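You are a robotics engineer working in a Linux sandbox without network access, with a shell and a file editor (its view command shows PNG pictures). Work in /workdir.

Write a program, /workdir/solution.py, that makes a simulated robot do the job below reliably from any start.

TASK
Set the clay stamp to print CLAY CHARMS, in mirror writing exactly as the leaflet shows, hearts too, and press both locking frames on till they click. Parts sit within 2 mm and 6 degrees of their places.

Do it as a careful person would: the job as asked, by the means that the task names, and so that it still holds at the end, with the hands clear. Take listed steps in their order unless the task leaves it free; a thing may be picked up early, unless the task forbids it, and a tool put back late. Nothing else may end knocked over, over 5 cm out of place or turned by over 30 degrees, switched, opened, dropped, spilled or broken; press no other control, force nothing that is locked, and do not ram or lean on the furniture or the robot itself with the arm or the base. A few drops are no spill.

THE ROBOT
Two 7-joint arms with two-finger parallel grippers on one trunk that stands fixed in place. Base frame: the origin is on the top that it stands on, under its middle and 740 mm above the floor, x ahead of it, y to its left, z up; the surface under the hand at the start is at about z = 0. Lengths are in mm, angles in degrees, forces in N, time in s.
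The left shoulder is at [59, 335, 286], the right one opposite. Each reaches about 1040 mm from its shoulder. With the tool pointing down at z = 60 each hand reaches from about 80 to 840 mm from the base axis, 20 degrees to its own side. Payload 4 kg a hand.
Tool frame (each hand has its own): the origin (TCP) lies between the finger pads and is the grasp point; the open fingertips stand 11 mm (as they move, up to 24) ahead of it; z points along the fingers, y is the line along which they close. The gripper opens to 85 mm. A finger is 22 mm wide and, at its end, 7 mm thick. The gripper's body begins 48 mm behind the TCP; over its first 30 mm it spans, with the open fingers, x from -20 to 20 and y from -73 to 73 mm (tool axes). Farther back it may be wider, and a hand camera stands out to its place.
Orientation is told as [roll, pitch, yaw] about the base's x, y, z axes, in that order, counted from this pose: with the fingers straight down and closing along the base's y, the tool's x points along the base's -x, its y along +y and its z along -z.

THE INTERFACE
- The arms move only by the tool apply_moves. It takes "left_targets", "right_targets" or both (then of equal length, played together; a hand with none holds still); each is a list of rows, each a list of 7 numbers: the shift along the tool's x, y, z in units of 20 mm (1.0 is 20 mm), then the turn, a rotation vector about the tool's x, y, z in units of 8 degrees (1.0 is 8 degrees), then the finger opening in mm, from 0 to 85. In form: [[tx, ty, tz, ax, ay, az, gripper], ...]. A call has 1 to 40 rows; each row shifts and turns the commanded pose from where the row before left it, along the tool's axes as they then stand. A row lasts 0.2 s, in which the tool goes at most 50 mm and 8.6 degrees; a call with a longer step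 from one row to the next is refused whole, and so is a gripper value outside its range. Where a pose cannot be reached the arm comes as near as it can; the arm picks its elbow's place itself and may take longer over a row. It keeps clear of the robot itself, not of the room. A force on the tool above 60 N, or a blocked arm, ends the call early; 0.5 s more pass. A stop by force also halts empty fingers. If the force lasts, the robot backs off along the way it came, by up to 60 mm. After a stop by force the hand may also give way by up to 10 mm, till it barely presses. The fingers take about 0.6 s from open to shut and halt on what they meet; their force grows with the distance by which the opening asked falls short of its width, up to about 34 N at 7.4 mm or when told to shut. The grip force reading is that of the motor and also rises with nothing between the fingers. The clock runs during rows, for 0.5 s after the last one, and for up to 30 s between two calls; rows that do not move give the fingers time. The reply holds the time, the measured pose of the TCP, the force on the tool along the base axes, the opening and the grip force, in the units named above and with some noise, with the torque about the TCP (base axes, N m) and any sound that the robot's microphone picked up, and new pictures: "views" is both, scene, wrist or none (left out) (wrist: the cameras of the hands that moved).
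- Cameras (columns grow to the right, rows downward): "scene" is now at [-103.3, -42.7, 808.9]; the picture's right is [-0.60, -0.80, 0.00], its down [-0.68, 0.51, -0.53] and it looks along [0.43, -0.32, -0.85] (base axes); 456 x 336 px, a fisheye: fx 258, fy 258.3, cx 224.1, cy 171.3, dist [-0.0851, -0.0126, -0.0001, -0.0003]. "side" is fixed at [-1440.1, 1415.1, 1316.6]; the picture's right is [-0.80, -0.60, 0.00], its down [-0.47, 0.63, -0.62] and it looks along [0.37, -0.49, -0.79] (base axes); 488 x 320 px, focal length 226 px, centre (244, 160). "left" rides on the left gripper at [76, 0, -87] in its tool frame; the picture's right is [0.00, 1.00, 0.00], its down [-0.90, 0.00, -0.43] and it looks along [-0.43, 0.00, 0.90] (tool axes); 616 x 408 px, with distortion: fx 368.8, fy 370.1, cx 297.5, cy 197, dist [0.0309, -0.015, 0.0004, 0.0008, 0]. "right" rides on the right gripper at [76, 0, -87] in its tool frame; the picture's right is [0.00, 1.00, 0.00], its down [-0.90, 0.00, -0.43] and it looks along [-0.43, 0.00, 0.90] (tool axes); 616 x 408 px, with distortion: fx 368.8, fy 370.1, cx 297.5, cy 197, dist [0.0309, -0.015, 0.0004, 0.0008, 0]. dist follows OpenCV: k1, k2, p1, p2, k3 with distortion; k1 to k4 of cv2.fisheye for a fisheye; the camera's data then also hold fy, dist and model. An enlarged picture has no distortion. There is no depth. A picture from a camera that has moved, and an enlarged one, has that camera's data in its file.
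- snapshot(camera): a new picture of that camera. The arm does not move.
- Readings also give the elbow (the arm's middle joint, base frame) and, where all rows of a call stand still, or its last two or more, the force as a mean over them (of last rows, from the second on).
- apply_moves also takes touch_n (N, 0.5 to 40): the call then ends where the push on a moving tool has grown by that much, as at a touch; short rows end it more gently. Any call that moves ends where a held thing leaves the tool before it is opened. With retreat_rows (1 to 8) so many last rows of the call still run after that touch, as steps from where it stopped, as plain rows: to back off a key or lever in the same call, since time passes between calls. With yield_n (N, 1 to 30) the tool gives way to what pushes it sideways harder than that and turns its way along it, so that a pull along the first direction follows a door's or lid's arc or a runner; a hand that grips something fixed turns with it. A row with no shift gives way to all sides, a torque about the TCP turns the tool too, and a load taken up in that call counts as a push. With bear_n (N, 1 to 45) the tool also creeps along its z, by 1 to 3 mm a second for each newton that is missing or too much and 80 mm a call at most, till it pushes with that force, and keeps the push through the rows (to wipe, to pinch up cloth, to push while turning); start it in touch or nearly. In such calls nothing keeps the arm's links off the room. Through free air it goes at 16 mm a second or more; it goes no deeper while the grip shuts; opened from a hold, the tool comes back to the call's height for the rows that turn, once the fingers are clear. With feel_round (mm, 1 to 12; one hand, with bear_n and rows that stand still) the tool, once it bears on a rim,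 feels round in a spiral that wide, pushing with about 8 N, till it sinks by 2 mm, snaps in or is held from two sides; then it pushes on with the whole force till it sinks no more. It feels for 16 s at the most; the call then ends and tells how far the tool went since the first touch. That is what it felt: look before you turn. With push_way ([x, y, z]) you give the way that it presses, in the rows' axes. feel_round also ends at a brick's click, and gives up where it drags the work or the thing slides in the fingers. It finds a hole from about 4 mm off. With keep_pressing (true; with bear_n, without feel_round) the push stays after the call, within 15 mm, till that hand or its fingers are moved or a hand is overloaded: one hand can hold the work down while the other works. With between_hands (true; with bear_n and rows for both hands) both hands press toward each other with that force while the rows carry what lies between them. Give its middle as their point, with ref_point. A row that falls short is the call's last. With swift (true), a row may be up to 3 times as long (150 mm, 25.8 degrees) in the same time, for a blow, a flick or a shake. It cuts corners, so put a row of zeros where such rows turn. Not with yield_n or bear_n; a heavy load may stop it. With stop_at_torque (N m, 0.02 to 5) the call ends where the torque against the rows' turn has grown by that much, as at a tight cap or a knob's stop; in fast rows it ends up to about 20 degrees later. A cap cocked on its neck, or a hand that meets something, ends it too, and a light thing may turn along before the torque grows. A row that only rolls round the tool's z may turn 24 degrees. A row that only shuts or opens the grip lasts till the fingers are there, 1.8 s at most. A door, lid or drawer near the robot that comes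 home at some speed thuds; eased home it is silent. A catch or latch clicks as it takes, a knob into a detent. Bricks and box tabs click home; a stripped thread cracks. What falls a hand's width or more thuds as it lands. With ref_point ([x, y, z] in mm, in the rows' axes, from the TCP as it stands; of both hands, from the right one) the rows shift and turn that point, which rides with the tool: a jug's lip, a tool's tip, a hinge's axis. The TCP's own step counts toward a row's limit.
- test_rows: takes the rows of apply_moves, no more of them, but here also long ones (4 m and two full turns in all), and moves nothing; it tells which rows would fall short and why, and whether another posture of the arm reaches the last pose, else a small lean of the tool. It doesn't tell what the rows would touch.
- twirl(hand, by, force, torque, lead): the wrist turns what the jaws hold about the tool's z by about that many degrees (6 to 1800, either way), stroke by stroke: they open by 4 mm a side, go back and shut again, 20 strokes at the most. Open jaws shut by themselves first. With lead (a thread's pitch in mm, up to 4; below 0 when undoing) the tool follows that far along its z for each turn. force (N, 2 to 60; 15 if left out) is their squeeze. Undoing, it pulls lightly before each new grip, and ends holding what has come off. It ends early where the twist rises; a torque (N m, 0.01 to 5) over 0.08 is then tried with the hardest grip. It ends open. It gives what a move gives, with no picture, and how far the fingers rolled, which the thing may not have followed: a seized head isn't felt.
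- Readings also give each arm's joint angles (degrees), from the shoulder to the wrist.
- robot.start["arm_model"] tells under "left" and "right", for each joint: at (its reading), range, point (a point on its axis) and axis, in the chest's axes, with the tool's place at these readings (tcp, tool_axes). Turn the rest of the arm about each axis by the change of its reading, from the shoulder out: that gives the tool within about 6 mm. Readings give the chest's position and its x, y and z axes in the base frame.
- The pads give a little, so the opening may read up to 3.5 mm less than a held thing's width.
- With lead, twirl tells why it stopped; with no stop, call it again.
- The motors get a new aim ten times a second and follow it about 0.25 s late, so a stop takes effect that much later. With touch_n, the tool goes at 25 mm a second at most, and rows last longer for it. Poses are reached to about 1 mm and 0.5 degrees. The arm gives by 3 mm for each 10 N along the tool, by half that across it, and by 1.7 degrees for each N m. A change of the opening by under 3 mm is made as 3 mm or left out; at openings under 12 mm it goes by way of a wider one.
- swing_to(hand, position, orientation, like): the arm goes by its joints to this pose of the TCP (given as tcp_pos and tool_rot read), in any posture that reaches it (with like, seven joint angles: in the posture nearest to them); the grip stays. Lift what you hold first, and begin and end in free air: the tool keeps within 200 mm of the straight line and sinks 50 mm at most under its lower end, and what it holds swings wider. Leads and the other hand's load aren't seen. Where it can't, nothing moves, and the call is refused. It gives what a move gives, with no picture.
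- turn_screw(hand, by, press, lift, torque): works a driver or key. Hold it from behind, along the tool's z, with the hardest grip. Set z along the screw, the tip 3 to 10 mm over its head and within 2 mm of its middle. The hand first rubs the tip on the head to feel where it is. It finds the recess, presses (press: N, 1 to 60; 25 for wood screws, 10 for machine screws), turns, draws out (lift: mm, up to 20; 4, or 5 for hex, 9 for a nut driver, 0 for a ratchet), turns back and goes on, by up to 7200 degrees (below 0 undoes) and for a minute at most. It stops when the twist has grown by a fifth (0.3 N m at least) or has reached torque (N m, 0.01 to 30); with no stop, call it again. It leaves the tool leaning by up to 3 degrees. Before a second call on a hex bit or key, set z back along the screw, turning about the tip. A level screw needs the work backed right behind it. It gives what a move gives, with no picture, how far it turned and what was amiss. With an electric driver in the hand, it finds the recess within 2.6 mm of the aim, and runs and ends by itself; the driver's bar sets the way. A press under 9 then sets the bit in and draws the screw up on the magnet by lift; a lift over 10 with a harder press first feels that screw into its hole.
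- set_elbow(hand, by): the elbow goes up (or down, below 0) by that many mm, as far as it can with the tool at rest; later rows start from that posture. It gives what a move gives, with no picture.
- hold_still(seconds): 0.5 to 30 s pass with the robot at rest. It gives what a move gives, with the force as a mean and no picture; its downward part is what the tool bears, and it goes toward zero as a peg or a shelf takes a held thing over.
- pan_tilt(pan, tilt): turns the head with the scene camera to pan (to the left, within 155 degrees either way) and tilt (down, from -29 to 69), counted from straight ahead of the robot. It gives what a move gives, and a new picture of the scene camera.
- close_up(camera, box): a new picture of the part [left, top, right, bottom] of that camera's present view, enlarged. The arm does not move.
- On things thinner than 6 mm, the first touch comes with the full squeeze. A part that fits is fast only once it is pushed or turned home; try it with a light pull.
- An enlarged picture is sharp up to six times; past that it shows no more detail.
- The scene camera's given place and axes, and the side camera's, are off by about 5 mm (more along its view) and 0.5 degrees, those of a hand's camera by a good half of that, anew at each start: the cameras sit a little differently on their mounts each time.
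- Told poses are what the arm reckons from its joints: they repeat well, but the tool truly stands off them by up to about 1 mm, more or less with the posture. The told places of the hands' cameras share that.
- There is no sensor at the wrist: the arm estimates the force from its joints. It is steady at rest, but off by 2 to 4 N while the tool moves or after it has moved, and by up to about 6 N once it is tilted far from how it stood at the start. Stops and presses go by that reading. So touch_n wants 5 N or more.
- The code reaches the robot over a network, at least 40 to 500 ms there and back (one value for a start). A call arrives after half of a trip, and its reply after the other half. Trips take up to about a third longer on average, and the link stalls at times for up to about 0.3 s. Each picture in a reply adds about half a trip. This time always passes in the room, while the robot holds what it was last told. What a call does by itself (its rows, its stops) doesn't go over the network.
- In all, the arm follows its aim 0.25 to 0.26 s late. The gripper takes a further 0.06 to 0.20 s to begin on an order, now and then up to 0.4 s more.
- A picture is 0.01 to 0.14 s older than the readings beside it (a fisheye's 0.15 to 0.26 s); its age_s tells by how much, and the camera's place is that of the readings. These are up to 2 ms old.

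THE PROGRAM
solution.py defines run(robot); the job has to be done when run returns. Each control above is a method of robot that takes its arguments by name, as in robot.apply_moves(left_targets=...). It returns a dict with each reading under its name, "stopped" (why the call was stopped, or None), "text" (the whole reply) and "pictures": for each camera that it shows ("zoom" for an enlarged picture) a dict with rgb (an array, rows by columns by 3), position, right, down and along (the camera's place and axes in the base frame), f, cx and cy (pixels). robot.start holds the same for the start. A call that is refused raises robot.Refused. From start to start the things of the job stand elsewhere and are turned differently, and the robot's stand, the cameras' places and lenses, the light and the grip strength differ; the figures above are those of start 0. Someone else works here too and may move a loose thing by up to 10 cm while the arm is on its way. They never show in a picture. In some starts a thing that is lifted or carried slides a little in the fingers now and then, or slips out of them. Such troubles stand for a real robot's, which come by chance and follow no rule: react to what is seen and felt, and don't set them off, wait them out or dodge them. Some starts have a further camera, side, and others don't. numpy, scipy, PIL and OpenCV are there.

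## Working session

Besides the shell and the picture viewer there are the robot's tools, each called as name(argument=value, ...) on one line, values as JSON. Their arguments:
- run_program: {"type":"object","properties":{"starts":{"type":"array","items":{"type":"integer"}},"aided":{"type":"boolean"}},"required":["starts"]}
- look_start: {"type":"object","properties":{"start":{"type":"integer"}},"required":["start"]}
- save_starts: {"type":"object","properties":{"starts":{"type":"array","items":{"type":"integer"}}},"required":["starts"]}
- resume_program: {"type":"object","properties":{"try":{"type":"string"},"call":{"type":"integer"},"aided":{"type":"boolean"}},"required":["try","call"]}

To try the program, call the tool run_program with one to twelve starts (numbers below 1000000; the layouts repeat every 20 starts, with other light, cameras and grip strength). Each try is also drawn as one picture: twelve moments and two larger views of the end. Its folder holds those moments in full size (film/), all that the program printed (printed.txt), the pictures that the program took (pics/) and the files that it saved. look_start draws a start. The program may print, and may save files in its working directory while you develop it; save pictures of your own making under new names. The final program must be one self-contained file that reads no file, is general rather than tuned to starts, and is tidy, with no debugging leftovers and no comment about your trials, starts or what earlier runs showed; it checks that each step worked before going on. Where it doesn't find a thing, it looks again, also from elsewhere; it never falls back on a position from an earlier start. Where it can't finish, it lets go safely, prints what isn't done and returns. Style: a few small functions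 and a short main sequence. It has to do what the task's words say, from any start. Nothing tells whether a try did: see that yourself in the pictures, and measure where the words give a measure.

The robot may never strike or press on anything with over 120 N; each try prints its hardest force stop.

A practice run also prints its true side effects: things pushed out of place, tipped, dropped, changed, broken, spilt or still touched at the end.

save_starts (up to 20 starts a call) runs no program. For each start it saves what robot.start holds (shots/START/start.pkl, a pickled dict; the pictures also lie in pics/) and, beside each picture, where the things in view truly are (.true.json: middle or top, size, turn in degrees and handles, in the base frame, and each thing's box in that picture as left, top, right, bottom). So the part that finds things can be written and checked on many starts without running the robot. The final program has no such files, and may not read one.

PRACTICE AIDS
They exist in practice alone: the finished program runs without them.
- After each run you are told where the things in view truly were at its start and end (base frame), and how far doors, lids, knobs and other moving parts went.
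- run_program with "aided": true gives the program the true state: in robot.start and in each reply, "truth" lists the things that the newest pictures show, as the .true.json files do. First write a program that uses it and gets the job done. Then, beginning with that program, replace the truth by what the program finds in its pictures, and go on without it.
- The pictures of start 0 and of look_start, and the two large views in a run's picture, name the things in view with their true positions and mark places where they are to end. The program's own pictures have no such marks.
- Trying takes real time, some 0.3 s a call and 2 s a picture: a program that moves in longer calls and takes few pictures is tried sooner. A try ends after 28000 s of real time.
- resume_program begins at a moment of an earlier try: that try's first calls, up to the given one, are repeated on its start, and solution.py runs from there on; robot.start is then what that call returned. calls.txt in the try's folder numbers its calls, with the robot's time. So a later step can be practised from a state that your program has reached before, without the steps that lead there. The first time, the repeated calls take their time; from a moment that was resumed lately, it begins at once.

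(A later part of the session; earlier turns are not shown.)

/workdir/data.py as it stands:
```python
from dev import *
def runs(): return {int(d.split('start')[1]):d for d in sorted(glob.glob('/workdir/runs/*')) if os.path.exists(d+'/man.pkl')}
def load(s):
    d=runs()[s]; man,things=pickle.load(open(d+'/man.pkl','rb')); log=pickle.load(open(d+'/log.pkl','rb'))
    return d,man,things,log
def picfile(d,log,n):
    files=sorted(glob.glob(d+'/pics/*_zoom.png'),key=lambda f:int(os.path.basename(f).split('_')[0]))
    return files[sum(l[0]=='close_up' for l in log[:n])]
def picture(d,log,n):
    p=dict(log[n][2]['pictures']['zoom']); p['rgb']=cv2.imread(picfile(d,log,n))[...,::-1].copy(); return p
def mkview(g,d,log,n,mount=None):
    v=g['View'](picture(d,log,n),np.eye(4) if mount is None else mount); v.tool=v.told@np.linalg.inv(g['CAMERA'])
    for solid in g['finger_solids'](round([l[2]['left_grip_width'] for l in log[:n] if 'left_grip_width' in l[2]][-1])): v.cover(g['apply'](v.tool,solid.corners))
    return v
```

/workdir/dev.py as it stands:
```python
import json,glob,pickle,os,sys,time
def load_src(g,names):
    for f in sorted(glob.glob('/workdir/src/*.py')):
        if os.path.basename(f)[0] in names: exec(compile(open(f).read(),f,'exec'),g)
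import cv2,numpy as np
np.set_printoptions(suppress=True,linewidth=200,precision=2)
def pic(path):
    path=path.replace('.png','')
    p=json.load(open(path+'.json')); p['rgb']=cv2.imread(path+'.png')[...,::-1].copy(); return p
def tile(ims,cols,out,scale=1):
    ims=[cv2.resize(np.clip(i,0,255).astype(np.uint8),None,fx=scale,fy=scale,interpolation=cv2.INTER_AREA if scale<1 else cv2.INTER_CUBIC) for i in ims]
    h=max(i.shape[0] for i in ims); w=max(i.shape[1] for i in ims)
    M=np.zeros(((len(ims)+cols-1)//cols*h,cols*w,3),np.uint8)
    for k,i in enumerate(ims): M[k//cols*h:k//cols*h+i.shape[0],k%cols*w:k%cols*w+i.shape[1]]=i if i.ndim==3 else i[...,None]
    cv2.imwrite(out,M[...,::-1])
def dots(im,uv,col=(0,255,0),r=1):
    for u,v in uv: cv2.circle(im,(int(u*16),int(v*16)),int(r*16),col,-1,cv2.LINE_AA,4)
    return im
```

```bash
cd /workdir && cat runs/017_start2/detail.txt | cut -c1-220 | head -150
```

```text
#24 p7 42s calibrate [-0.2, 0.91, -1.18, -0.06, -0.08, -0.04]
#30 p8 58s examine 1 ('L', '(296.4 -179.4 9.0 h29.8 t0.0)') q0.84
#31 p9 58s examine 1 ('T', '(251.9 -100.5 9.0 h-5.7 t0.0)') q0.84
#32 p10 58s examine 1 ('C', '(231.6 -38.6 9.0 h145.1 t0.0)') q0.79
#33 p11 58s examine 1 ('C', '(136.9 -47.1 9.0 h-8.2 t0.0)') q0.82
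#34 p12 58s examine 1 ('R', '(188.2 -145.8 9.0 h18.1 t0.0)') q0.85
#35 p13 58s examine 1 ('*', '(270.8 82.6 9.0 h-93.4 t0.0)') q0.87
#38 p14 64s examine 1 ('S', '(402.8 -123.6 9.0 h-78.8 t0.0)') q0.83
#41 p15 68s examine 1 ('A', '(640.7 -60.5 9.0 h16.7 t0.0)') q0.89
#42 p16 68s examine 1 ('A', '(599.2 -5.6 9.0 h150.9 t0.0)') q0.87
#43 p17 68s examine 1 ('M', '(587.5 -53.8 9.0 h77.0 t0.0)') q0.80
#46 p18 74s examine 1 ('Y', '(746.0 -149.7 9.0 h167.7 t0.0)') q0.87
#47 p19 74s examine 1 ('H', '(806.1 15.6 9.0 h-18.1 t0.0)') q0.90
#48 p20 74s examine 1 ('E', '(691.8 -100.9 9.0 h171.2 t0.0)') q0.89
#49 p21 74s examine 1 ('*', '(662.5 -8.1 9.0 h-102.6 t0.0)') q0.86
#49 p21 74s survey plate (470.5 -40.0 9.0 h-179.7 t0.0) stamps L(296,-179) T(252,-100) C(232,-39) C(137,-47) R(188,-146) *(271,83) S(403,-124) A(641,-60) A(599,-6) M(588,-54) Y(746,-150) H(806,16) E(692,-101) *(663,-8) f
#49 p21 74s plan_stamp (0, 0) * direct=True cost 0.3 open 31 lean 0 -> (529.4 -65.7 17.0 h-179.7 t0.0)
#54 p23 83s examine 2 ('*', '(661.2 -7.1 9.0 h-102.4 t0.0)') q0.90
#54 p23 83s plan_stamp (0, 0) * direct=True cost 0.1 open 31 lean 0 -> (529.4 -65.7 17.0 h-179.7 t0.0)
#58 p23 90s take True width 18.7 force [0.4, 0.3, 0.1]
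#61 p24 95s refit_plate [ 0.3  0.3 -0.   0. ] q0.78
#63 p25 97s measure_load [ 0.5  0.5 -0.3  0.   0.8 -0. ] q0.80
#63 p25 97s refit_plate [ 0.3 -0.  -0.1  0.1] q0.81
#65 p25 102s    stopped: stopped in row 11 (left hand): the force on the tool changed by as much as was asked; the  [-0.3, 0.6, 2.7]
#66 p25 110s    stopped: stopped in row 5 (left hand): it sank and bears again, or is held from two sides; the comm [0.0, 0.9, 1.5]
#66 p25 110s press (8,) moved [-1.4  1.1 -9. ] force [0.0, 0.9, 1.5]
#66 p25 110s lower True off [ 1.  -0.3 -0.6 -0.1  0.7 -0.2] force [0.0, 0.9, 1.5]
#70 p26 114s seated True q0.92
#70 p26 114s plan_stamp (0, 1) Y direct=False cost 1.1 open 31 lean 30 -> (615.0 65.0 9.0 h180.0 t0.0)
#74 p28 119s examine 2 ('Y', '(744.1 -148.7 9.0 h167.7 t0.0)') q0.70
#74 p28 119s plan_stamp (0, 1) Y direct=False cost 1.1 open 31 lean 30 -> (615.0 65.0 9.0 h180.0 t0.0)
#78 p28 127s take True width 18.7 force [-0.7, 1.6, 0.6]
#81 p29 131s measure_load [ 1.  -0.   1.2  0.  -1.  -0. ] q0.84
#83 p29 136s lower True off [-0.5  0.3  1.5  0.   0.   0.1] force [-2.1, 1.8, 4.6]
#85 p29 139s plan_stamp (0, 1) Y direct=True cost 0.2 open 31 lean 0 -> (505.3 -66.1 16.9 h-179.6 t0.0)
#89 p31 143s examine 2 ('Y', '(616.6 64.4 9.0 h-179.8 t0.0)') q0.86
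#89 p31 143s plan_stamp (0, 1) Y direct=True cost 0.1 open 31 lean 0 -> (505.3 -66.1 16.9 h-179.6 t0.0)
#93 p31 150s take True width 19.1 force [-0.4, 1.0, -0.2]
#95 p32 153s refit_plate [-0.4  0.1 -0.  -0.1] q0.75
#97 p33 155s measure_load [ 0.4 -0.6  1.4 -0.   0.4  0.1] q0.85
#97 p33 155s refit_plate [ 0.3  0.1 -0.1  0.1] q0.73
#99 p33 159s    stopped: stopped in row 11 (left hand): the force on the tool changed by as much as was asked; the  [-0.8, 0.6, 1.9]
#100 p33 162s    stopped: stopped in row 5 (left hand): it sank and bears again, or is held from two sides; the comm [-0.6, -0.4, 2.6]
#100 p33 162s press (8,) moved [ 0.6  0.2 -8.3] force [-0.6, -0.4, 2.6]
#100 p33 162s lower True off [-0.4 -0.3  1.2  0.1 -0.1 -0.3] force [-0.6, -0.4, 2.6]
#104 p34 167s seated True q0.85
#104 p34 167s plan_stamp (0, 2) A direct=True cost 0.3 open 31 lean 0 -> (482.0 -66.5 16.7 h-179.5 t0.0)
#108 p36 172s examine 2 ('A', '(598.3 -5.1 9.0 h150.9 t0.0)') q0.85
#108 p36 172s plan_stamp (0, 2) A direct=True cost 0.3 open 31 lean 0 -> (482.0 -66.5 16.7 h-179.5 t0.0)
#112 p36 178s take True width 19.1 force [-0.2, 0.6, 1.0]
#114 p37 181s refit_plate [-0.2 -0.1  0.  -0.1] q0.80
#116 p38 183s measure_load [ 0.6 -0.1  1.  -0.  -0.2  0.1] q0.88
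#116 p38 183s refit_plate [-0.  -0.1 -0.   0.1] q0.78
#118 p38 187s    stopped: stopped in row 11 (left hand): the force on the tool changed by as much as was asked; the  [-0.1, 1.5, 1.4]
#119 p38 192s    stopped: stopped in row 5 (left hand): it sank and bears again, or is held from two sides; the comm [2.7, 0.9, 2.6]
#119 p38 192s press (8,) moved [-1.4  0.1 -8.8] force [2.7, 0.9, 2.6]
#119 p38 192s lower True off [ 0.7 -0.3  0.9 -0.6  0.7 -0.3] force [2.7, 0.9, 2.6]
#123 p39 197s seated True q0.93
#123 p39 197s plan_stamp (0, 3) L direct=True cost 0.5 open 31 lean 0 -> (458.7 -66.5 16.7 h-179.5 t0.0)
#127 p41 202s examine 2 ('L', '(294.4 -179.5 9.0 h29.8 t0.0)') q0.61
#127 p41 202s plan_stamp (0, 3) L direct=True cost 0.5 open 31 lean 0 -> (458.7 -66.5 16.7 h-179.5 t0.0)
#131 p41 209s take True width 19.1 force [0.4, -0.5, 0.8]
#135 p42 218s refit_plate [ 0.  -0.2  0.1 -0.1] q0.64
#138 p43 222s measure_load [ 0.  -0.5  1.1 -0.  -0.2 -0. ] q0.89
#138 p43 222s refit_plate [-0.6  0.2  0.2  0. ] q0.82
#140 p43 226s    stopped: stopped in row 11 (left hand): the force on the tool changed by as much as was asked; the  [-0.5, 0.9, 2.3]
#141 p43 229s    stopped: stopped in row 5 (left hand): it sank and bears again, or is held from two sides; the comm [-0.3, 0.1, 2.7]
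#141 p43 229s press (8,) moved [-0.2  0.1 -8.3] force [-0.3, 0.1, 2.7]
#141 p43 229s lower True off [ 0.4 -0.8  0.8  0.3 -0.2 -0.1] force [-0.3, 0.1, 2.7]
#145 p44 233s seated True q0.87
#145 p44 233s plan_stamp (0, 4) C direct=True cost 0.4 open 31 lean 0 -> (435.8 -66.7 17.0 h-179.6 t0.0)
#149 p46 238s examine 2 ('C', '(230.4 -38.2 9.0 h145.2 t0.0)') q0.61
#149 p46 238s plan_stamp (0, 4) C direct=True cost 0.3 open 31 lean 0 -> (435.8 -66.7 17.0 h-179.6 t0.0)
#153 p46 245s take True width 19.1 force [-0.3, 0.6, 0.3]
#156 p47 249s refit_plate [ 0.2 -0.1  0.1 -0. ] q0.73
#158 p48 251s measure_load [ 0.4  0.   1.5  0.1 -0.5  0.1] q0.91
#158 p48 251s refit_plate [0.2 0.  0.1 0. ] q0.91
#160 p48 256s    stopped: stopped in row 11 (left hand): the force on the tool changed by as much as was asked; the  [-0.4, -0.8, 0.1]
#161 p48 262s    stopped: stopped in row 5 (left hand): it sank and bears again, or is held from two sides; the comm [0.4, -0.6, 1.6]
#161 p48 262s press (8,) moved [-1.1  0.9 -8.4] force [0.4, -0.6, 1.6]
#161 p48 262s lower True off [ 0.5 -0.9  0.8  0.3  0.5 -0.5] force [0.4, -0.6, 1.6]
#165 p49 267s seated True q0.86
#165 p49 267s plan_stamp (0, 5) * direct=True cost 0.5 open 31 lean 0 -> (411.9 -66.7 17.2 h-179.6 t0.0)
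#170 p51 274s examine 2 ('*', '(270.2 82.6 9.0 h-93.3 t0.0)') q0.72
#170 p51 274s plan_stamp (0, 5) * direct=True cost 0.4 open 31 lean 0 -> (411.9 -66.7 17.2 h-179.6 t0.0)
#174 p51 281s take True width 18.7 force [-0.5, -0.5, 0.3]
#177 p52 286s refit_plate [-0.2 -0.3  0.2  0. ] q0.72
#179 p53 288s measure_load [-0.7 -0.3  1.  -0.  -0.2 -0. ] q0.89
#179 p53 288s refit_plate [ 0.2  0.2 -0.  -0. ] q0.82
#181 p53 292s lower True off [-0.2 -0.3  0.   0.1 -0.  -0. ] force [0.1, -0.1, 3.8]
#185 p54 297s seated True q0.86
#185 p54 297s plan_stamp (1, 0) S direct=True cost 0.3 open 31 lean 0 -> (529.0 -13.8 17.3 h0.3 t0.0)
#194 p56 314s examine 2 ('S', '(401.3 -123.1 9.0 h-78.7 t0.0)') q0.87
#194 p56 314s plan_stamp (1, 0) S direct=True cost 0.1 open 31 lean 0 -> (529.0 -13.8 17.3 h0.3 t0.0)
#198 p56 321s take True width 19.1 force [-0.2, -0.3, 1.8]
#204 p57 335s refit_plate [-0.1  0.   0.   0. ] q0.73
#207 p58 339s measure_load [ 0.2  0.2  0.6  0.   0.2 -0. ] q0.89
#207 p58 339s refit_plate [-0.4  0.6 -0.   0. ] q0.83
#209 p58 343s    stopped: stopped in row 11 (left hand): the force on the tool changed by as much as was asked; the  [1.2, 0.7, 0.4]
#210 p58 348s    stopped: stopped in row 5 (left hand): it sank and bears again, or is held from two sides; the comm [-0.1, -0.3, 1.3]
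#210 p58 348s press (8,) moved [-1.1  1.1 -8.4] force [-0.1, -0.3, 1.3]
#210 p58 348s lower True off [-0.4  0.6 -0.  -0.2 -0.3  0.1] force [-0.1, -0.3, 1.3]
#214 p59 353s seated True q0.86
#214 p59 353s plan_stamp (1, 1) M direct=True cost 0.8 open 26 lean 0 -> (506.1 -14.6 17.4 h-179.6 t0.0)
#219 p61 360s examine 2 ('M', '(586.1 -53.3 9.0 h77.3 t0.0)') q0.65
#219 p61 360s plan_stamp (1, 1) M direct=True cost 1.0 open 26 lean 0 -> (506.1 -14.6 17.4 h-179.6 t0.0)
#223 p61 366s take True width 19.1 force [0.5, 1.2, 1.4]
#226 p62 372s refit_plate [ 0.6 -0.1 -0.1  0. ] q0.74
#229 p63 375s measure_load [ 2.  -0.3 -1.5  0.   1.6  0. ] q0.93
#229 p63 375s refit_plate [ 0.7 -0.1 -0.2  0. ] q0.71
#231 p63 380s    stopped: stopped in row 11 (left hand): the force on the tool changed by as much as was asked; the  [0.4, 0.3, -0.1]
#232 p63 398s press (8,) moved [ 0.5 -0.3 -7.6] force [1.5, 1.2, 7.8]
#232 p63 398s lower True off [ 0.1  0.1 -1.8 -0.1  0.3  0.2] force [1.5, 1.2, 7.8]
#236 p64 402s seated True q0.58
#236 p64 402s plan_stamp (1, 2) R direct=True cost 0.4 open 31 lean 0 -> (481.3 -14.6 17.0 h-179.6 t0.0)
#241 p66 409s examine 2 ('R', '(186.3 -145.3 9.0 h18.0 t0.0)') q0.85
#241 p66 409s plan_stamp (1, 2) R direct=True cost 0.4 open 31 lean 0 -> (481.3 -14.6 17.0 h-179.6 t0.0)
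#245 p66 416s take True width 19.1 force [-0.6, 0.1, 0.6]
#249 p67 425s refit_plate [-1.2 -0.1  0.2 -0.1] q0.74
#252 p68 429s measure_load [ 0.2  0.2  1.5 -0.  -0.1  0. ] q0.94
#252 p68 429s refit_plate [ 0.1  0.4 -0.  -0. ] q0.82
#254 p68 433s    stopped: stopped in row 11 (left hand): the force on the tool changed by as much as was asked; the  [0.5, 1.2, 1.6]
#255 p68 436s    stopped: stopped in row 5 (left hand): it sank and bears again, or is held from two sides; the comm [0.0, 1.5, 2.1]
#255 p68 436s press (8,) moved [ 0.   0.1 -8.3] force [0.0, 1.5, 2.1]
#255 p68 436s lower True off [ 0.5 -0.1  0.8  0.2 -0.   0.2] force [0.0, 1.5, 2.1]
#259 p69 440s seated True q0.88
#259 p69 440s plan_stamp (1, 3) A direct=True cost 0.5 open 31 lean 0 -> (459.0 -15.0 17.2 h-179.7 t0.0)
#263 p71 446s examine 2 ('A', '(639.4 -60.3 9.0 h16.8 t0.0)') q0.85
#263 p71 446s plan_stamp (1, 3) A direct=True cost 0.5 open 31 lean 0 -> (459.0 -15.0 17.2 h-179.7 t0.0)
#267 p71 453s take True width 19.1 force [-0.4, 0.5, 0.1]
#271 p72 461s refit_plate [ 0.2 -0.  -0.1  0. ] q0.72
#273 p73 463s measure_load [ 0.3 -0.3 -0.2 -0.   0.6  0.2] q0.84
#273 p73 463s refit_plate [-0.7 -0.1 -0.1 -0.1] q0.87
#275 p73 468s    stopped: stopped in row 11 (left hand): the force on the tool changed by as much as was asked; the  [0.9, 0.2, 1.8]
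#276 p73 473s    stopped: stopped in row 5 (left hand): it sank and bears again, or is held from two sides; the comm [0.6, -0.5, 2.1]
#276 p73 473s press (8,) moved [-1.1  1.  -8.5] force [0.6, -0.5, 2.1]
#276 p73 473s lower True off [ 1.7 -0.6 -0.6  0.3  1.1 -0.3] force [0.6, -0.5, 2.1]
#280 p74 477s seated True q0.62
#280 p74 477s plan_stamp (1, 4) H direct=False cost 0.6 open 31 lean 20 -> (615.0 40.0 9.0 h-30.0 t0.0)
#285 p76 484s examine 2 ('H', '(805.1 15.9 9.0 h161.8 t0.0)') q0.59
#285 p76 484s plan_stamp (1, 4) H direct=False cost 0.6 open 31 lean 20 -> (615.0 40.0 9.0 h150.0 t0.0)
#289 p76 494s take True width 18.7 force [0.0, 0.7, 0.6]
#291 p77 498s measure_load [-1.7  0.1 -0.4  0.   5.6 -0.1] q0.62
#293 p77 502s lower True off [-0.4 -0.   0.2 -0.3 -0.1 -0. ] force [-0.9, 0.0, 4.1]
#295 p77 505s plan_stamp (1, 4) H direct=True cost 0.3 open 31 lean 0 -> (436.0 -14.9 17.0 h-179.8 t0.0)
#299 p79 509s examine 2 ('H', '(614.0 40.4 9.0 h150.0 t0.0)') q0.88
#299 p79 509s plan_stamp (1, 4) H direct=True cost 0.3 open 31 lean 0 -> (436.0 -14.9 17.0 h-179.8 t0.0)
#303 p79 516s take True width 18.7 force [0.4, 0.6, 1.3]
#305 p80 519s refit_plate [ 0.7  0.2 -0.   0.2] q0.76
#307 p81 521s measure_load [-0.  -0.3 -0.3  0.1  0.7  0. ] q0.97
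```

```bash
cd /workdir && for s in 0 1 4; do echo "== $s"; n=$(grep -n TROUBLE runs/017_start$s/detail.txt | head -1 | cut -d: -f1); sed -n "$((n-7)),$((n+32))p" runs/017_start$s/detail.txt | cut -c1-200 | grep -v "examine 1 None"; done
```

```text
== 0
#411 p120 755s survey plate (470.2 -38.2 9.0 h179.9 t0.0) stamps T(250,-99) E(691,-98) S(529,-8) frames ['(491.2 61.4 8.9 h-9.7 t0.5)', '(469.5 -143.4 8.7 h-0.7 t0.8)'] leaflet [ 648. -204.]
#411 p120 755s plan_stamp (1, 0) S direct=True cost 0.4 open 31 lean 0 -> (529.0 -12.3 17.0 h-0.1 t0.0)
#416 p122 785s examine 2 ('S', '(531.0 -13.1 28.0 h179.9 t4.2)') q0.66
#416 p122 785s plan_stamp (1, 0) S direct=True cost 0.3 open 31 lean 4 -> (529.0 -12.3 17.0 h179.9 t0.0)
#420 p122 794s TROUBLE in take the grip missed
#432 p127 818s examine 1 ('S', '(529.9 -14.3 27.0 h-0.2 t0.0)') q0.89
#432 p127 818s survey plate (470.8 -38.4 9.0 h179.9 t0.0) stamps T(250,-99) E(691,-98) S(530,-14) frames ['(470.3 -143.6 8.8 h0.2 t0.5)', '(491.3 61.7 8.7 h-9.7 t0.4)'] leaflet [ 648. -204.]
#432 p127 818s plan_stamp (1, 0) S direct=True cost 0.3 open 31 lean 0 -> (529.6 -12.5 17.0 h-0.1 t0.0)
#436 p129 825s examine 2 ('S', '(531.3 -13.6 27.0 h179.8 t0.0)') q0.66
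#436 p129 825s plan_stamp (1, 0) S direct=True cost 0.1 open 31 lean 0 -> (529.6 -12.5 17.0 h179.9 t0.0)
#440 p129 834s TROUBLE in take the grip missed
#452 p135 861s examine 1 ('S', '(530.2 -12.9 27.0 h-0.4 t0.0)') q0.92
#452 p135 861s survey plate (470.6 -38.6 9.0 h179.8 t0.0) stamps T(250,-99) E(691,-98) S(530,-13) frames ['(470.0 -143.7 8.7 h0.0 t0.6)', '(491.5 61.5 8.9 h-10.0 t0.5)'] leaflet [ 648. -204.]
#452 p135 861s plan_stamp (1, 0) S direct=True cost 0.3 open 31 lean 0 -> (529.5 -12.8 17.0 h-0.2 t0.0)
#457 p137 869s examine 2 ('S', '(531.4 -13.6 27.0 h179.7 t0.0)') q0.61
#457 p137 869s plan_stamp (1, 0) S direct=True cost 0.2 open 31 lean 0 -> (529.5 -12.8 17.0 h179.8 t0.0)
#461 p137 878s TROUBLE in take the grip missed
#475 p144 909s examine 1 ('S', '(529.3 -8.4 27.0 h-0.4 t0.0)') q0.89
#481 p149 913s survey plate (470.4 -38.5 9.0 h179.9 t0.0) stamps T(250,-99) E(691,-98) S(529,-8) frames ['(491.3 61.3 8.8 h-9.7 t0.7)', '(469.4 -143.3 9.0 h-0.8 t1.1)'] leaflet [ 648. -204.]
#481 p149 913s plan_stamp (1, 0) S direct=True cost 0.4 open 31 lean 0 -> (529.2 -12.6 17.0 h-0.1 t0.0)
#486 p151 938s examine 2 ('S', '(531.0 -13.2 28.2 h179.5 t4.7)') q0.67
#486 p151 938s plan_stamp (1, 0) S direct=True cost 0.3 open 31 lean 5 -> (529.2 -12.6 17.0 h179.9 t0.0)
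#490 p151 947s TROUBLE in take the grip missed
#502 p157 973s examine 1 ('S', '(530.0 -14.4 27.0 h-0.2 t0.0)') q0.91
#502 p157 973s survey plate (471.0 -38.6 9.0 h179.9 t0.0) stamps T(250,-99) E(691,-98) S(530,-14) frames ['(470.5 -143.7 8.8 h0.0 t0.4)', '(491.6 61.6 9.0 h-9.8 t0.5)'] leaflet [ 648. -204.]
#502 p157 973s plan_stamp (1, 0) S direct=True cost 0.3 open 31 lean 0 -> (529.8 -12.7 17.0 h-0.1 t0.0)
#506 p159 980s examine 2 None q0.56
#506 p159 980s TROUBLE in set_stamp a stamp is not where it was
== 1
#383 p114 654s survey plate (472.1 -43.1 9.0 h-179.6 t0.0) stamps T(251,-103) E(692,-101) S(531,-12) frames ['(471.0 66.8 8.8 h0.5 t0.8)', '(435.5 -172.5 33.2 h-14.3 t0.7)'] leaflet [ 646. -210.]
#383 p114 654s plan_stamp (1, 0) S direct=True cost 0.3 open 31 lean 0 -> (530.6 -16.7 17.0 h0.4 t0.0)
#388 p116 678s examine 2 ('S', '(532.1 -18.0 27.0 h-179.8 t0.0)') q0.64
#388 p116 678s plan_stamp (1, 0) S direct=True cost 0.2 open 31 lean 0 -> (530.6 -16.7 17.0 h-179.6 t0.0)
#392 p116 685s TROUBLE in take the grip missed
#403 p121 706s examine 1 ('S', '(531.3 -18.9 27.0 h0.1 t0.0)') q0.91
#403 p121 706s survey plate (472.3 -43.3 9.0 h-179.7 t0.0) stamps T(251,-103) E(692,-101) S(531,-19) frames ['(471.3 67.2 9.4 h0.3 t0.7)', '(438.2 -177.3 8.6 h-15.2 t0.5)'] leaflet [ 646. -210.]
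#403 p121 706s plan_stamp (1, 0) S direct=True cost 0.3 open 31 lean 0 -> (530.8 -16.9 17.0 h0.3 t0.0)
#407 p123 711s examine 2 (None, '(515.6 -18.0 33.2 h89.3 t51.1)') q0.65
#407 p123 711s plan_stamp (1, 0) None direct=False cost 0.8 open 32 lean 21 -> (615.0 40.0 9.0 h90.0 t0.0)
#411 p123 724s take True width 19.2 force [1.2, 0.7, 0.2]
#414 p124 728s TROUBLE in measure_load what the hand holds can't be made out
#430 p129 759s examine 1 ('S', '(530.9 -17.0 27.0 h0.1 t0.0)') q0.93
#430 p129 759s survey plate (472.1 -43.3 9.0 h-179.7 t0.0) stamps T(251,-103) E(692,-101) S(531,-17) frames ['(471.2 67.3 9.2 h0.3 t0.2)', '(437.9 -177.3 8.5 h-15.1 t0.4)'] leaflet [ 646. -210.]
#430 p129 759s plan_stamp (1, 0) S direct=True cost 0.3 open 31 lean 0 -> (530.7 -17.0 17.0 h0.3 t0.0)
#434 p131 764s examine 2 (None, '(517.5 -18.3 33.6 h-0.7 t41.0)') q0.63
#434 p131 764s plan_stamp (1, 0) None direct=False cost 0.7 open 31 lean 21 -> (615.0 40.0 9.0 h0.0 t0.0)
#438 p131 776s TROUBLE in take the grip missed
#452 p138 804s examine 1 ('S', '(531.1 -12.9 27.0 h0.1 t0.0)') q0.90
#458 p143 807s survey plate (472.0 -43.2 9.0 h-179.7 t0.0) stamps T(251,-103) E(692,-101) S(531,-13) frames ['(471.1 66.9 8.8 h0.5 t1.1)', '(435.7 -172.3 33.2 h-14.3 t1.0)'] leaflet [ 646. -210.]
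#458 p143 807s plan_stamp (1, 0) S direct=True cost 0.3 open 31 lean 0 -> (530.6 -16.8 17.0 h0.3 t0.0)
#463 p145 831s examine 2 None q0.53
#463 p145 831s TROUBLE in set_stamp a stamp is not where it was
#474 p150 855s examine 1 ('S', '(531.1 -19.0 27.0 h0.2 t0.0)') q0.91
#474 p150 855s survey plate (472.2 -43.5 9.0 h-179.8 t0.0) stamps T(251,-103) E(692,-101) S(531,-19) frames ['(471.1 67.2 9.4 h0.4 t0.5)', '(438.1 -177.3 8.7 h-15.1 t0.4)'] leaflet [ 646. -210.]
#474 p150 855s plan_stamp (1, 0) S direct=True cost 0.3 open 31 lean 0 -> (530.8 -17.3 17.0 h0.2 t0.0)
#478 p152 861s examine 2 (None, '(518.9 -18.1 34.6 h89.3 t46.5)') q0.63
#478 p152 861s plan_stamp (1, 0) None direct=False cost 0.6 open 32 lean 17 -> (615.0 40.0 9.0 h90.0 t0.0)
#482 p152 873s take True width 18.8 force [0.6, 1.6, -1.2]
#484 p153 876s TROUBLE in measure_load what the hand holds can't be made out
== 4
#403 p131 613s survey plate (470.1 -39.9 9.0 h179.8 t0.0) stamps T(250,-100) E(690,-99) C(409,-10) S(529,-9) frames ['(470.1 70.1 9.0 h0.0 t0.5)'] leaflet [ 644. -212.]
#403 p131 613s plan_stamp (1, 0) S direct=True cost 0.3 open 31 lean 0 -> (528.9 -14.1 17.0 h-0.2 t0.0)
#408 p133 636s examine 2 None q0.59
#408 p133 636s TROUBLE in set_stamp a stamp is not where it was
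#420 p138 662s examine 1 ('S', '(529.6 -15.5 27.0 h0.0 t0.0)') q0.93
#420 p138 662s survey plate (470.3 -39.7 9.0 h180.0 t0.0) stamps T(250,-100) E(690,-99) C(409,-10) S(530,-15) frames ['(470.1 70.6 9.0 h-0.1 t0.5)'] leaflet [ 644. -212.]
#420 p138 662s plan_stamp (1, 0) S direct=True cost 0.3 open 31 lean 0 -> (529.0 -13.7 17.0 h-0.0 t0.0)
#425 p140 668s examine 2 (None, '(530.2 -15.1 27.1 h-179.6 t5.9)') q0.60
#425 p140 668s plan_stamp (1, 0) None direct=False cost 0.1 open 31 lean 6 -> (615.0 40.0 9.0 h180.0 t0.0)
#428 p140 674s    stopped: stopped in row 2 (left hand): the held thing left the tool; the commanded pose is now the  [-1.0, 0.2, -0.5]
#429 p140 675s TROUBLE in take the grip missed
#440 p145 695s examine 1 ('S', '(529.0 -14.1 27.0 h-0.1 t0.0)') q0.94
#440 p145 695s survey plate (470.1 -39.6 9.0 h180.0 t0.0) stamps T(250,-100) E(690,-99) C(409,-10) S(529,-14) frames ['(470.2 70.3 9.2 h-0.1 t0.2)'] leaflet [ 644. -212.]
#440 p145 695s plan_stamp (1, 0) S direct=True cost 0.3 open 31 lean 0 -> (528.8 -13.6 17.0 h-0.0 t0.0)
#444 p147 700s examine 2 ('S', '(530.2 -14.4 27.9 h179.6 t3.8)') q0.61
#444 p147 700s plan_stamp (1, 0) S direct=True cost 0.1 open 31 lean 4 -> (528.8 -13.6 17.0 h180.0 t0.0)
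#448 p147 708s TROUBLE in take the grip missed
#462 p154 736s examine 1 ('S', '(528.9 -9.7 27.0 h-0.1 t0.0)') q0.89
#469 p159 740s survey plate (469.8 -39.6 9.0 h179.8 t0.0) stamps T(250,-100) E(690,-99) C(409,-10) S(529,-10) frames ['(469.7 70.0 8.6 h0.1 t0.8)'] leaflet [ 644. -212.]
#469 p159 740s plan_stamp (1, 0) S direct=True cost 0.3 open 31 lean 0 -> (528.7 -13.8 17.0 h-0.2 t0.0)
#474 p161 763s examine 2 ('S', '(530.6 -14.2 28.2 h-179.9 t3.3)') q0.63
#474 p161 763s plan_stamp (1, 0) S direct=True cost 0.1 open 31 lean 3 -> (528.7 -13.8 17.0 h179.8 t0.0)
#478 p161 771s TROUBLE in take the grip missed
#490 p166 792s examine 1 ('S', '(529.9 -16.0 27.0 h-0.7 t0.0)') q0.91
#490 p166 792s survey plate (470.3 -39.9 9.0 h-179.9 t0.0) stamps T(250,-100) E(690,-99) C(409,-10) S(530,-16) frames ['(469.7 70.4 8.9 h0.0 t0.3)'] leaflet [ 644. -212.]
#490 p166 792s plan_stamp (1, 0) S direct=True cost 0.3 open 31 lean 0 -> (529.0 -13.9 17.0 h0.1 t0.0)
#494 p168 797s examine 2 ('S', '(531.4 -14.6 27.0 h-0.4 t0.0)') q0.62
#494 p168 797s plan_stamp (1, 0) S direct=True cost 0.3 open 31 lean 0 -> (529.0 -13.9 17.0 h0.1 t0.0)
#498 p168 805s TROUBLE in take the grip missed
```

```bash
cd /workdir && sed -n '168,260p' runs/017_start2/detail.txt | cut -c1-200 | grep -v "examine 1 None"
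```

```text
#336 p87 572s seated True q0.85
#339 p88 578s refit_plate [ 0.4  0.5 -0.1  0. ] q0.85
#340 p89 578s seated True q0.82
#341 p90 578s seated True q0.83
#342 p91 578s seated True q0.84
#343 p92 578s seated True q0.85
#344 p93 578s seated True q0.80
#345 p94 578s seated True q0.79
#346 p95 578s seated True q0.83
#347 p96 578s seated True q0.83
#348 p97 578s seated True q0.86
#349 p98 578s seated True q0.83
#350 p99 578s seated True q0.85
#351 p100 578s seated True q0.80
#351 p100 578s inspect (set(), set())
#351 p100 578s plan_frame 0 (535.3 -183.8 9.1 h-20.9 t1.1) cost 0.3 open 44 lean 1 q0.00
#356 p102 589s plan_frame 0 (535.8 -184.0 8.4 h-21.8 t10.5) cost 0.7 open 44 lean 10 q0.83
#360 p102 599s take True width 32.0 force [-0.9, 1.9, 0.9]
#362 p103 602s refit_plate [-0.  -0.1  0.2 -0. ] q0.71
#364 p104 604s measure_load [ 0.4 -0.3  0.   0.1 -0.3  0.2] q0.78
#364 p104 604s refit_plate [0.  0.3 0.  0. ] q0.75
#366 p104 608s lower True off [0.2 0.2 1.1 0.4 0.1 0.1] force [1.2, 0.0, 4.0]
#371 p104 616s    SOUND heard: snap
#371 p104 616s press (32,) moved [ 0.5 -1.  -1.8] force [-8.6, 8.3, 31.1]
#372 p104 616s    stopped: stopped in row 3 (left hand): the held thing left the tool; the commanded pose is now the  [-0.6, 1.4, 0.2]
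#372 p104 616s TROUBLE in press_frame stopped in row 3 (left hand): the held thing left the tool; the commanded pose is now the measured one
#395 p116 655s survey plate (472.3 -41.3 9.0 h179.6 t0.0) stamps T(252,-100) E(692,-101) frames ['(471.7 68.5 9.1 h0.1 t0.3)', '(473.9 -76.9 9.1 h-0.8 t1.1)'] leaflet [ 646. -212.]
#399 p117 684s refit_plate [ 1.3 -0.7 -0.   0.7] q0.88
#400 p118 684s seated True q0.80
#401 p119 684s seated True q0.80
#402 p120 684s seated True q0.82
#403 p121 684s seated True q0.81
#404 p122 684s seated False q0.82
#405 p123 684s seated True q0.78
#406 p124 684s seated True q0.83
#407 p125 684s seated True q0.84
#408 p126 684s seated True q0.82
#409 p127 684s seated True q0.80
#410 p128 684s seated True q0.84
#411 p129 684s seated True q0.79
#411 p129 684s inspect ({(1, 5)}, set())
#425 p135 715s examine 1 ('C', '(410.5 -16.9 27.0 h-179.7 t0.0)') q0.87
#425 p135 715s survey plate (471.7 -42.0 9.0 h-179.8 t0.0) stamps T(252,-100) E(692,-101) C(410,-17) frames ['(470.2 69.0 9.3 h-0.2 t0.6)', '(471.4 -67.7 32.7 h-0.0 t2.9)'] leaflet [ 646. -212.]
#425 p135 715s plan_stamp (1, 5) C direct=True cost 0.3 open 31 lean 0 -> (412.9 -16.1 17.0 h-179.8 t0.0)
#429 p137 720s examine 2 (None, '(416.5 -14.1 27.0 h90.6 t0.0)') q0.59
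#429 p137 720s plan_stamp (1, 5) None direct=False cost 0.3 open 32 lean 0 -> (325.0 -25.0 9.0 h90.0 t0.0)
#433 p137 732s TROUBLE in take the grip missed
#446 p143 758s examine 1 ('C', '(410.9 -15.6 27.0 h-179.1 t0.0)') q0.86
#446 p143 758s survey plate (471.8 -41.2 9.0 h179.7 t0.0) stamps T(252,-100) E(692,-101) C(411,-16) frames ['(471.2 69.4 8.9 h-0.3 t0.4)', '(474.3 -67.1 32.8 h-0.1 t0.6)'] leaflet [ 646. -212.]
#446 p143 758s plan_stamp (1, 5) C direct=True cost 0.2 open 31 lean 0 -> (413.2 -14.9 17.0 h179.7 t0.0)
#450 p145 764s examine 2 (None, '(420.9 -15.0 20.9 h-178.8 t25.6)') q0.65
#450 p145 764s plan_stamp (1, 5) None direct=False cost 0.5 open 31 lean 16 -> (325.0 -25.0 9.0 h180.0 t0.0)
#454 p145 775s take True width 19.1 force [0.1, 1.5, 0.5]
#456 p146 778s measure_load [  9.8  -0.6  -4.3   0.  -10.1   0.1] q0.60
#458 p146 784s lower True off [ 0.2 -0.3 -1.3  0.1 -0.  -0.2] force [0.4, -0.7, 0.6]
#460 p146 787s plan_stamp (1, 5) None direct=False cost 0.0 open 31 lean 0 -> (325.0 -25.0 9.0 h180.0 t0.0)
#464 p148 791s examine 2 ('C', '(324.5 -24.9 9.0 h180.0 t0.0)') q0.89
#464 p148 791s plan_stamp (1, 5) C direct=True cost 0.1 open 31 lean 0 -> (413.2 -14.9 17.0 h179.7 t0.0)
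#468 p150 795s examine 2 ('C', '(324.3 -25.1 9.0 h180.0 t0.0)') q0.63
#468 p150 795s plan_stamp (1, 5) C direct=True cost 0.1 open 31 lean 0 -> (413.2 -14.9 17.0 h179.7 t0.0)
#472 p150 803s take True width 18.7 force [0.1, 1.4, 0.3]
#474 p151 806s refit_plate [ 1.   0.  -0.   0.6] q0.67
#476 p152 808s measure_load [ 1.  -0.4  0.1  0.1  0.3 -0. ] q0.86
#476 p152 808s refit_plate [-0.1 -0.4 -0.  -0.1] q0.68
#478 p152 813s    stopped: stopped in row 14 (left hand): the force on the tool changed by as much as was asked; the  [0.1, 0.9, 1.7]
#479 p152 819s    stopped: stopped in row 5 (left hand): it sank and bears again, or is held from two sides; the comm [0.7, -0.3, 2.1]
#479 p152 819s press (8,) moved [-0.4  0.9 -8.4] force [0.7, -0.3, 2.1]
#479 p152 819s lower True off [ 0.5 -1.  -0.2  0.2  0.1  0.1] force [0.7, -0.3, 2.1]
#483 p153 823s seated True q0.88
#486 p154 829s refit_plate [-0.1 -0.  -0.1  0. ] q0.89
#487 p155 829s seated True q0.78
#488 p156 829s seated True q0.80
#489 p157 829s seated True q0.80
#490 p158 829s seated True q0.82
#491 p159 829s seated True q0.82
#492 p160 829s seated True q0.80
#493 p161 829s seated True q0.84
#494 p162 829s seated True q0.85
#495 p163 829s seated True q0.84
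#496 p164 829s seated True q0.80
#497 p165 829s seated True q0.87
#498 p166 829s seated True q0.85
#498 p166 829s inspect (set(), set())
```

```bash
cd /workdir && cat t17.py && python t17.py 017_start14 186 204 | cut -c1-200; sed -n '/#240/,/#262/p' runs/017_start5/detail.txt | cut -c1-200; grep -n -B6 -A2 "is stuck" runs/017_start5/detail.txt | cut -c1-200; python - <<'E'
import cv2,glob
for f in sorted(glob.glob('/workdir/runs/017_start5/pics/*zoom.png'))[:3]+sorted(glob.glob('/workdir/runs/017_start5/pics/*zoom.png'))[20:22]: print(f,cv2.imread(f).shape)
E
```

```text
from data import *
load_src(globals(),'abcdefghi')
d=sys.argv[1]; log=pickle.load(open(d+'/log.pkl','rb'))
for n in range(int(sys.argv[2]),int(sys.argv[3])+1):
    name,k,o=log[n]
    if 'left_tcp_pos' in o: print(n,len(k.get('left_targets',[])),np.round(o['left_tcp_pos']),np.round(o['left_tool_rot']),np.round(o['left_joint angles']),posture(told_pose(o,'left')).round(),np.round(o['left_elbow']))
if len(sys.argv)>4: print(log[0][2]['arm_model']['left']['range'])
259-#537 p182 954s seated True q0.77
260-#537 p182 954s inspect (set(), set())
261-#537 p182 954s plan_frame 0 (477.7 -61.4 33.0 h1.2 t1.1) cost 0.3 open 44 lean 1 q0.00
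262-#542 p184 967s plan_frame 0 (471.9 -61.1 28.5 h1.2 t2.8) cost 0.1 open 44 lean 3 q0.91
263-#546 p184 976s    stopped: stopped in row 3 (left hand): the force on the tool changed by as much as was asked; the c [-0.9, -0.1, 0.9]
264-#548 p184 979s take False width 40.8 force [-0.9, -0.6, 1.2]
265:#548 p184 979s TROUBLE in lock_row a frame is stuck
/workdir/runs/017_start5/pics/011_zoom.png (411, 616, 3)
/workdir/runs/017_start5/pics/013_zoom.png (411, 616, 3)
/workdir/runs/017_start5/pics/016_zoom.png (411, 616, 3)
/workdir/runs/017_start5/pics/054_zoom.png (411, 616, 3)
/workdir/runs/017_start5/pics/055_zoom.png (411, 616, 3)Traceback (most recent call last):
  File "/workdir/t17.py", line 3, in <module>
    d=sys.argv[1]; log=pickle.load(open(d+'/log.pkl','rb'))
                                   ~~~~^^^^^^^^^^^^^^^^^^^
FileNotFoundError: [Errno 2] No such file or directory: '017_start14/log.pkl'
```

```bash
cd /workdir && python t17.py runs/017_start14 186 203 | cut -c1-200; grep -n -B14 -A3 "doesn't sit in" runs/017_start5/detail.txt | cut -c1-200; grep -n -B22 -A1 "won't go into" runs/017_start3/detail.txt | cut -c1-200
```

```text
186 2 [462. -81.  54.] [-0. -0. 10.] [ 36.  52. -18.  76.  17.  54. 112.] [ 46.  51.   0.  76.   0.  53. 124.] [330. 139. 546.]
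187 3 [462. -81.  82.] [-0. -0. 10.] [ 36.  50. -18.  75.  17.  57. 112.] [ 46.  48.   0.  75.   0.  56. 124.] [322. 147. 559.]
188 5 [487. -77.  96.] [-0. -0. 10.] [ 34.  50. -19.  71.  17.  61. 115.] [ 44.  49.   0.  70.   0.  60. 126.] [331. 153. 555.]
190 11 [463. -21.  98.] [-5.  8. 71.] [32. 39. -9. 93.  0. 41. 70.] [38. 39.  0. 93. -9. 41. 77.] [288. 195. 613.]
191 11 [434.  48.  99.] [ 14.  15. 149.] [ 23.  31.  -5. 115. -34.  24.  36.] [ 27.  31.   0. 115. -38.  25.  40.] [260. 251. 648.]
192 11 [404. 117. 100.] [  29.  -15. -142.] [  2.  29. -10. 130. -75.  26.  18.] [ 10.  29.   0. 130. -78.  30.  20.] [263. 328. 654.]
193 11 [380. 172. 100.] [  0. -41. -77.] [-11.  32.  -3. 138. -83.  40. -15.] [ -7.  32.   0. 138. -84.  41. -15.] [278. 379. 642.]
195 5 [376. 192.  84.] [  0. -41. -77.] [-14.  36.  -2. 138. -83.  40.  -9.] [-12.  35.   0. 139. -84.  41.  -9.] [295. 395. 629.]
197 5 [376. 187.  55.] [  0. -42. -77.] [-14.  42.  -2. 139. -92.  40.   2.] [-11.  42.   0. 139. -93.  42.   1.] [331. 404. 599.]
198 9 [381. 164.  29.] [  0. -42. -77.] [ -10.   47.   -3.  138. -102.   41.    9.] [  -6.   47.    0.  138. -103.   43.    9.] [364. 388. 571.]
199 2 [381. 164.  29.] [  0. -42. -77.] [ -10.   47.   -3.  139. -102.   41.   10.] [  -6.   47.    0.  139. -103.   43.    9.] [364. 387. 571.]
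200 2 [381. 164.  37.] [  0. -42. -77.] [ -10.   46.   -3.  139. -101.   40.    7.] [  -6.   46.    0.  139. -101.   43.    7.] [355. 387. 580.]
201 12 [382. 115.  94.] [  20.  -22. -101.] [  19.   25.   -2.  141. -122.   18.   16.] [  22.   25.    0.  140. -121.   19.   14.] [227. 278. 668.]
202 12 [347.  52.  96.] [  22.   18. -124.] [  91.   31.   37.  130. -150.  -13.   38.] [  64.   28.    0.  128.   66.   28. -177.] [ 62. 108. 643.]
203 2 [347.  52. 176.] [  22.   18. -124.] [  92.   18.   35.  124. -150.  -31.   44.] [  64.   17.    0.  123.   45.   38. -152.] [ 63. 197. 685.]
108-#232 p64 411s lower True off [ 0.9  0.2 -2.1  0.3  0.7  0.3] force [1.8, -1.7, 2.8]
109-#236 p65 415s seated True q0.86
110-#236 p65 415s plan_stamp (1, 2) R direct=True cost 0.4 open 31 lean 0 -> (484.5 -9.1 16.9 h-178.8 t0.0)
111-#241 p67 422s examine 2 ('R', '(451.2 122.7 9.0 h-127.7 t0.0)') q0.83
112-#241 p67 422s plan_stamp (1, 2) R direct=True cost 0.3 open 31 lean 0 -> (484.5 -9.1 16.9 h-178.8 t0.0)
113-#246 p67 431s take True width 19.2 force [-1.3, -0.5, 0.0]
114-#249 p68 436s refit_plate [-0.7  0.1  0.1  0. ] q0.81
115-#251 p69 438s measure_load [ 4.5  0.  -6.9  0.   2.5 -0.1] q0.71
116-#251 p69 438s refit_plate [-0.4 -0.2 -0.1 -0.2] q0.76
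117-#253 p69 442s    stopped: stopped in row 9 (left hand): the force on the tool changed by as much as was asked; the c [0.0, -0.2, 1.9]
118-#254 p69 446s    stopped: stopped in row 5 (left hand): it sank and bears again, or is held from two sides; the comm [-0.3, 0.3, 1.7]
119-#254 p69 446s press (8,) moved [ -0.8   0.7 -14.1] force [-0.3, 0.3, 1.7]
120-#254 p69 446s lower True off [0.7 0.1 3.5 0.3 0.3 0. ] force [-0.3, 0.3, 1.7]
121-#258 p70 450s seated False q0.25
122:#258 p70 450s TROUBLE in insert a stamp doesn't sit in its pocket
123-#269 p75 467s examine 1 None q0.41
124-#270 p76 467s examine 1 None q0.41
125-#272 p77 480s examine 1 (None, '(486.6 -5.0 32.2 h-179.0 t35.8)') q0.85
120-#228 p70 393s press (8,) moved [ 0.7  0.2 -5.6] force [-0.4, 0.1, 1.7]
121-#228 p70 393s lower True off [-1.8 -0.2  1.7 -0.2 -0.5  1.6] force [-0.4, 0.1, 1.7]
122-#232 p71 397s seated True q0.89
123-#232 p71 397s plan_stamp (1, 2) R direct=True cost 0.5 open 31 lean 0 -> (530.9 -14.2 16.9 h-179.9 t0.0)
124-#237 p73 405s examine 2 ('R', '(349.5 -37.8 9.0 h75.2 t0.0)') q0.73
125-#237 p73 405s plan_stamp (1, 2) R direct=True cost 0.4 open 31 lean 0 -> (530.9 -14.2 16.9 h-179.9 t0.0)
126-#241 p73 412s take True width 18.9 force [-1.7, -0.7, 1.1]
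127-#244 p74 418s refit_plate [-0.1  0.2 -0.  -0.1] q0.74
128-#246 p75 420s measure_load [ 4.8  0.2 -6.6  0.1  3.  -0.1] q0.79
129-#246 p75 420s refit_plate [-0.4 -0.1  0.1 -0.1] q0.90
130-#248 p75 424s    stopped: stopped in row 9 (left hand): the force on the tool changed by as much as was asked; the c [1.3, -0.6, -1.0]
131-#249 p75 442s press (8,) moved [ -0.7   0.2 -13. ] force [2.2, -4.2, 7.4]
132-#249 p75 442s lower False off [ 0.3  0.3  3.8  0.4  0.8 -1.3] force [2.2, -4.2, 7.4]
133-#251 p76 444s measure_load [ 0.1  0.  -0.2  0.   0.  -0.1] q0.82
134-#251 p76 444s refit_plate [-0.1  0.   0.  -0. ] q0.89
135-#254 p76 465s press (8,) moved [-0.1 -0.4 -0.1] force [0.2, -0.1, 6.9]
136-#254 p76 465s lower False off [ 0.1  0.3  3.6  0.3  0.2 -0.5] force [0.2, -0.1, 6.9]
137-#256 p77 467s measure_load [-0.   0.   0.   0.   0.1 -0.1] q0.80
138-#256 p77 467s refit_plate [-0.6 -0.   0.  -0. ] q0.84
139-#258 p77 471s    stopped: stopped in row 9 (left hand): the force on the tool changed by as much as was asked; the c [1.2, 1.1, 0.8]
140-#259 p77 489s press (8,) moved [ -0.4   1.1 -12.7] force [1.5, -4.3, 6.1]
141-#259 p77 489s lower False off [ 0.7 -0.2  3.6  0.4  0.7 -1.1] force [1.5, -4.3, 6.1]
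142:#259 p77 489s TROUBLE in fit_on_plate a part won't go into its place
143-#275 p82 516s examine 1 None q0.42
```

```bash
cd /workdir && cat > t20.py <<'E'
from data import *
load_src(globals(),'abcdefghi')
ims=[]
for d,n in (('runs/017_start5',251),('runs/017_start3',246),('runs/017_start2',252),('runs/017_start5',229)):
    log=pickle.load(open(d+'/log.pkl','rb'))
    while log[n][0]!='close_up': n-=1
    ims.append(picture(d,log,n)['rgb'])
tile(ims,2,'m1.png')
E
python t20.py
```

```text
(no output)
```

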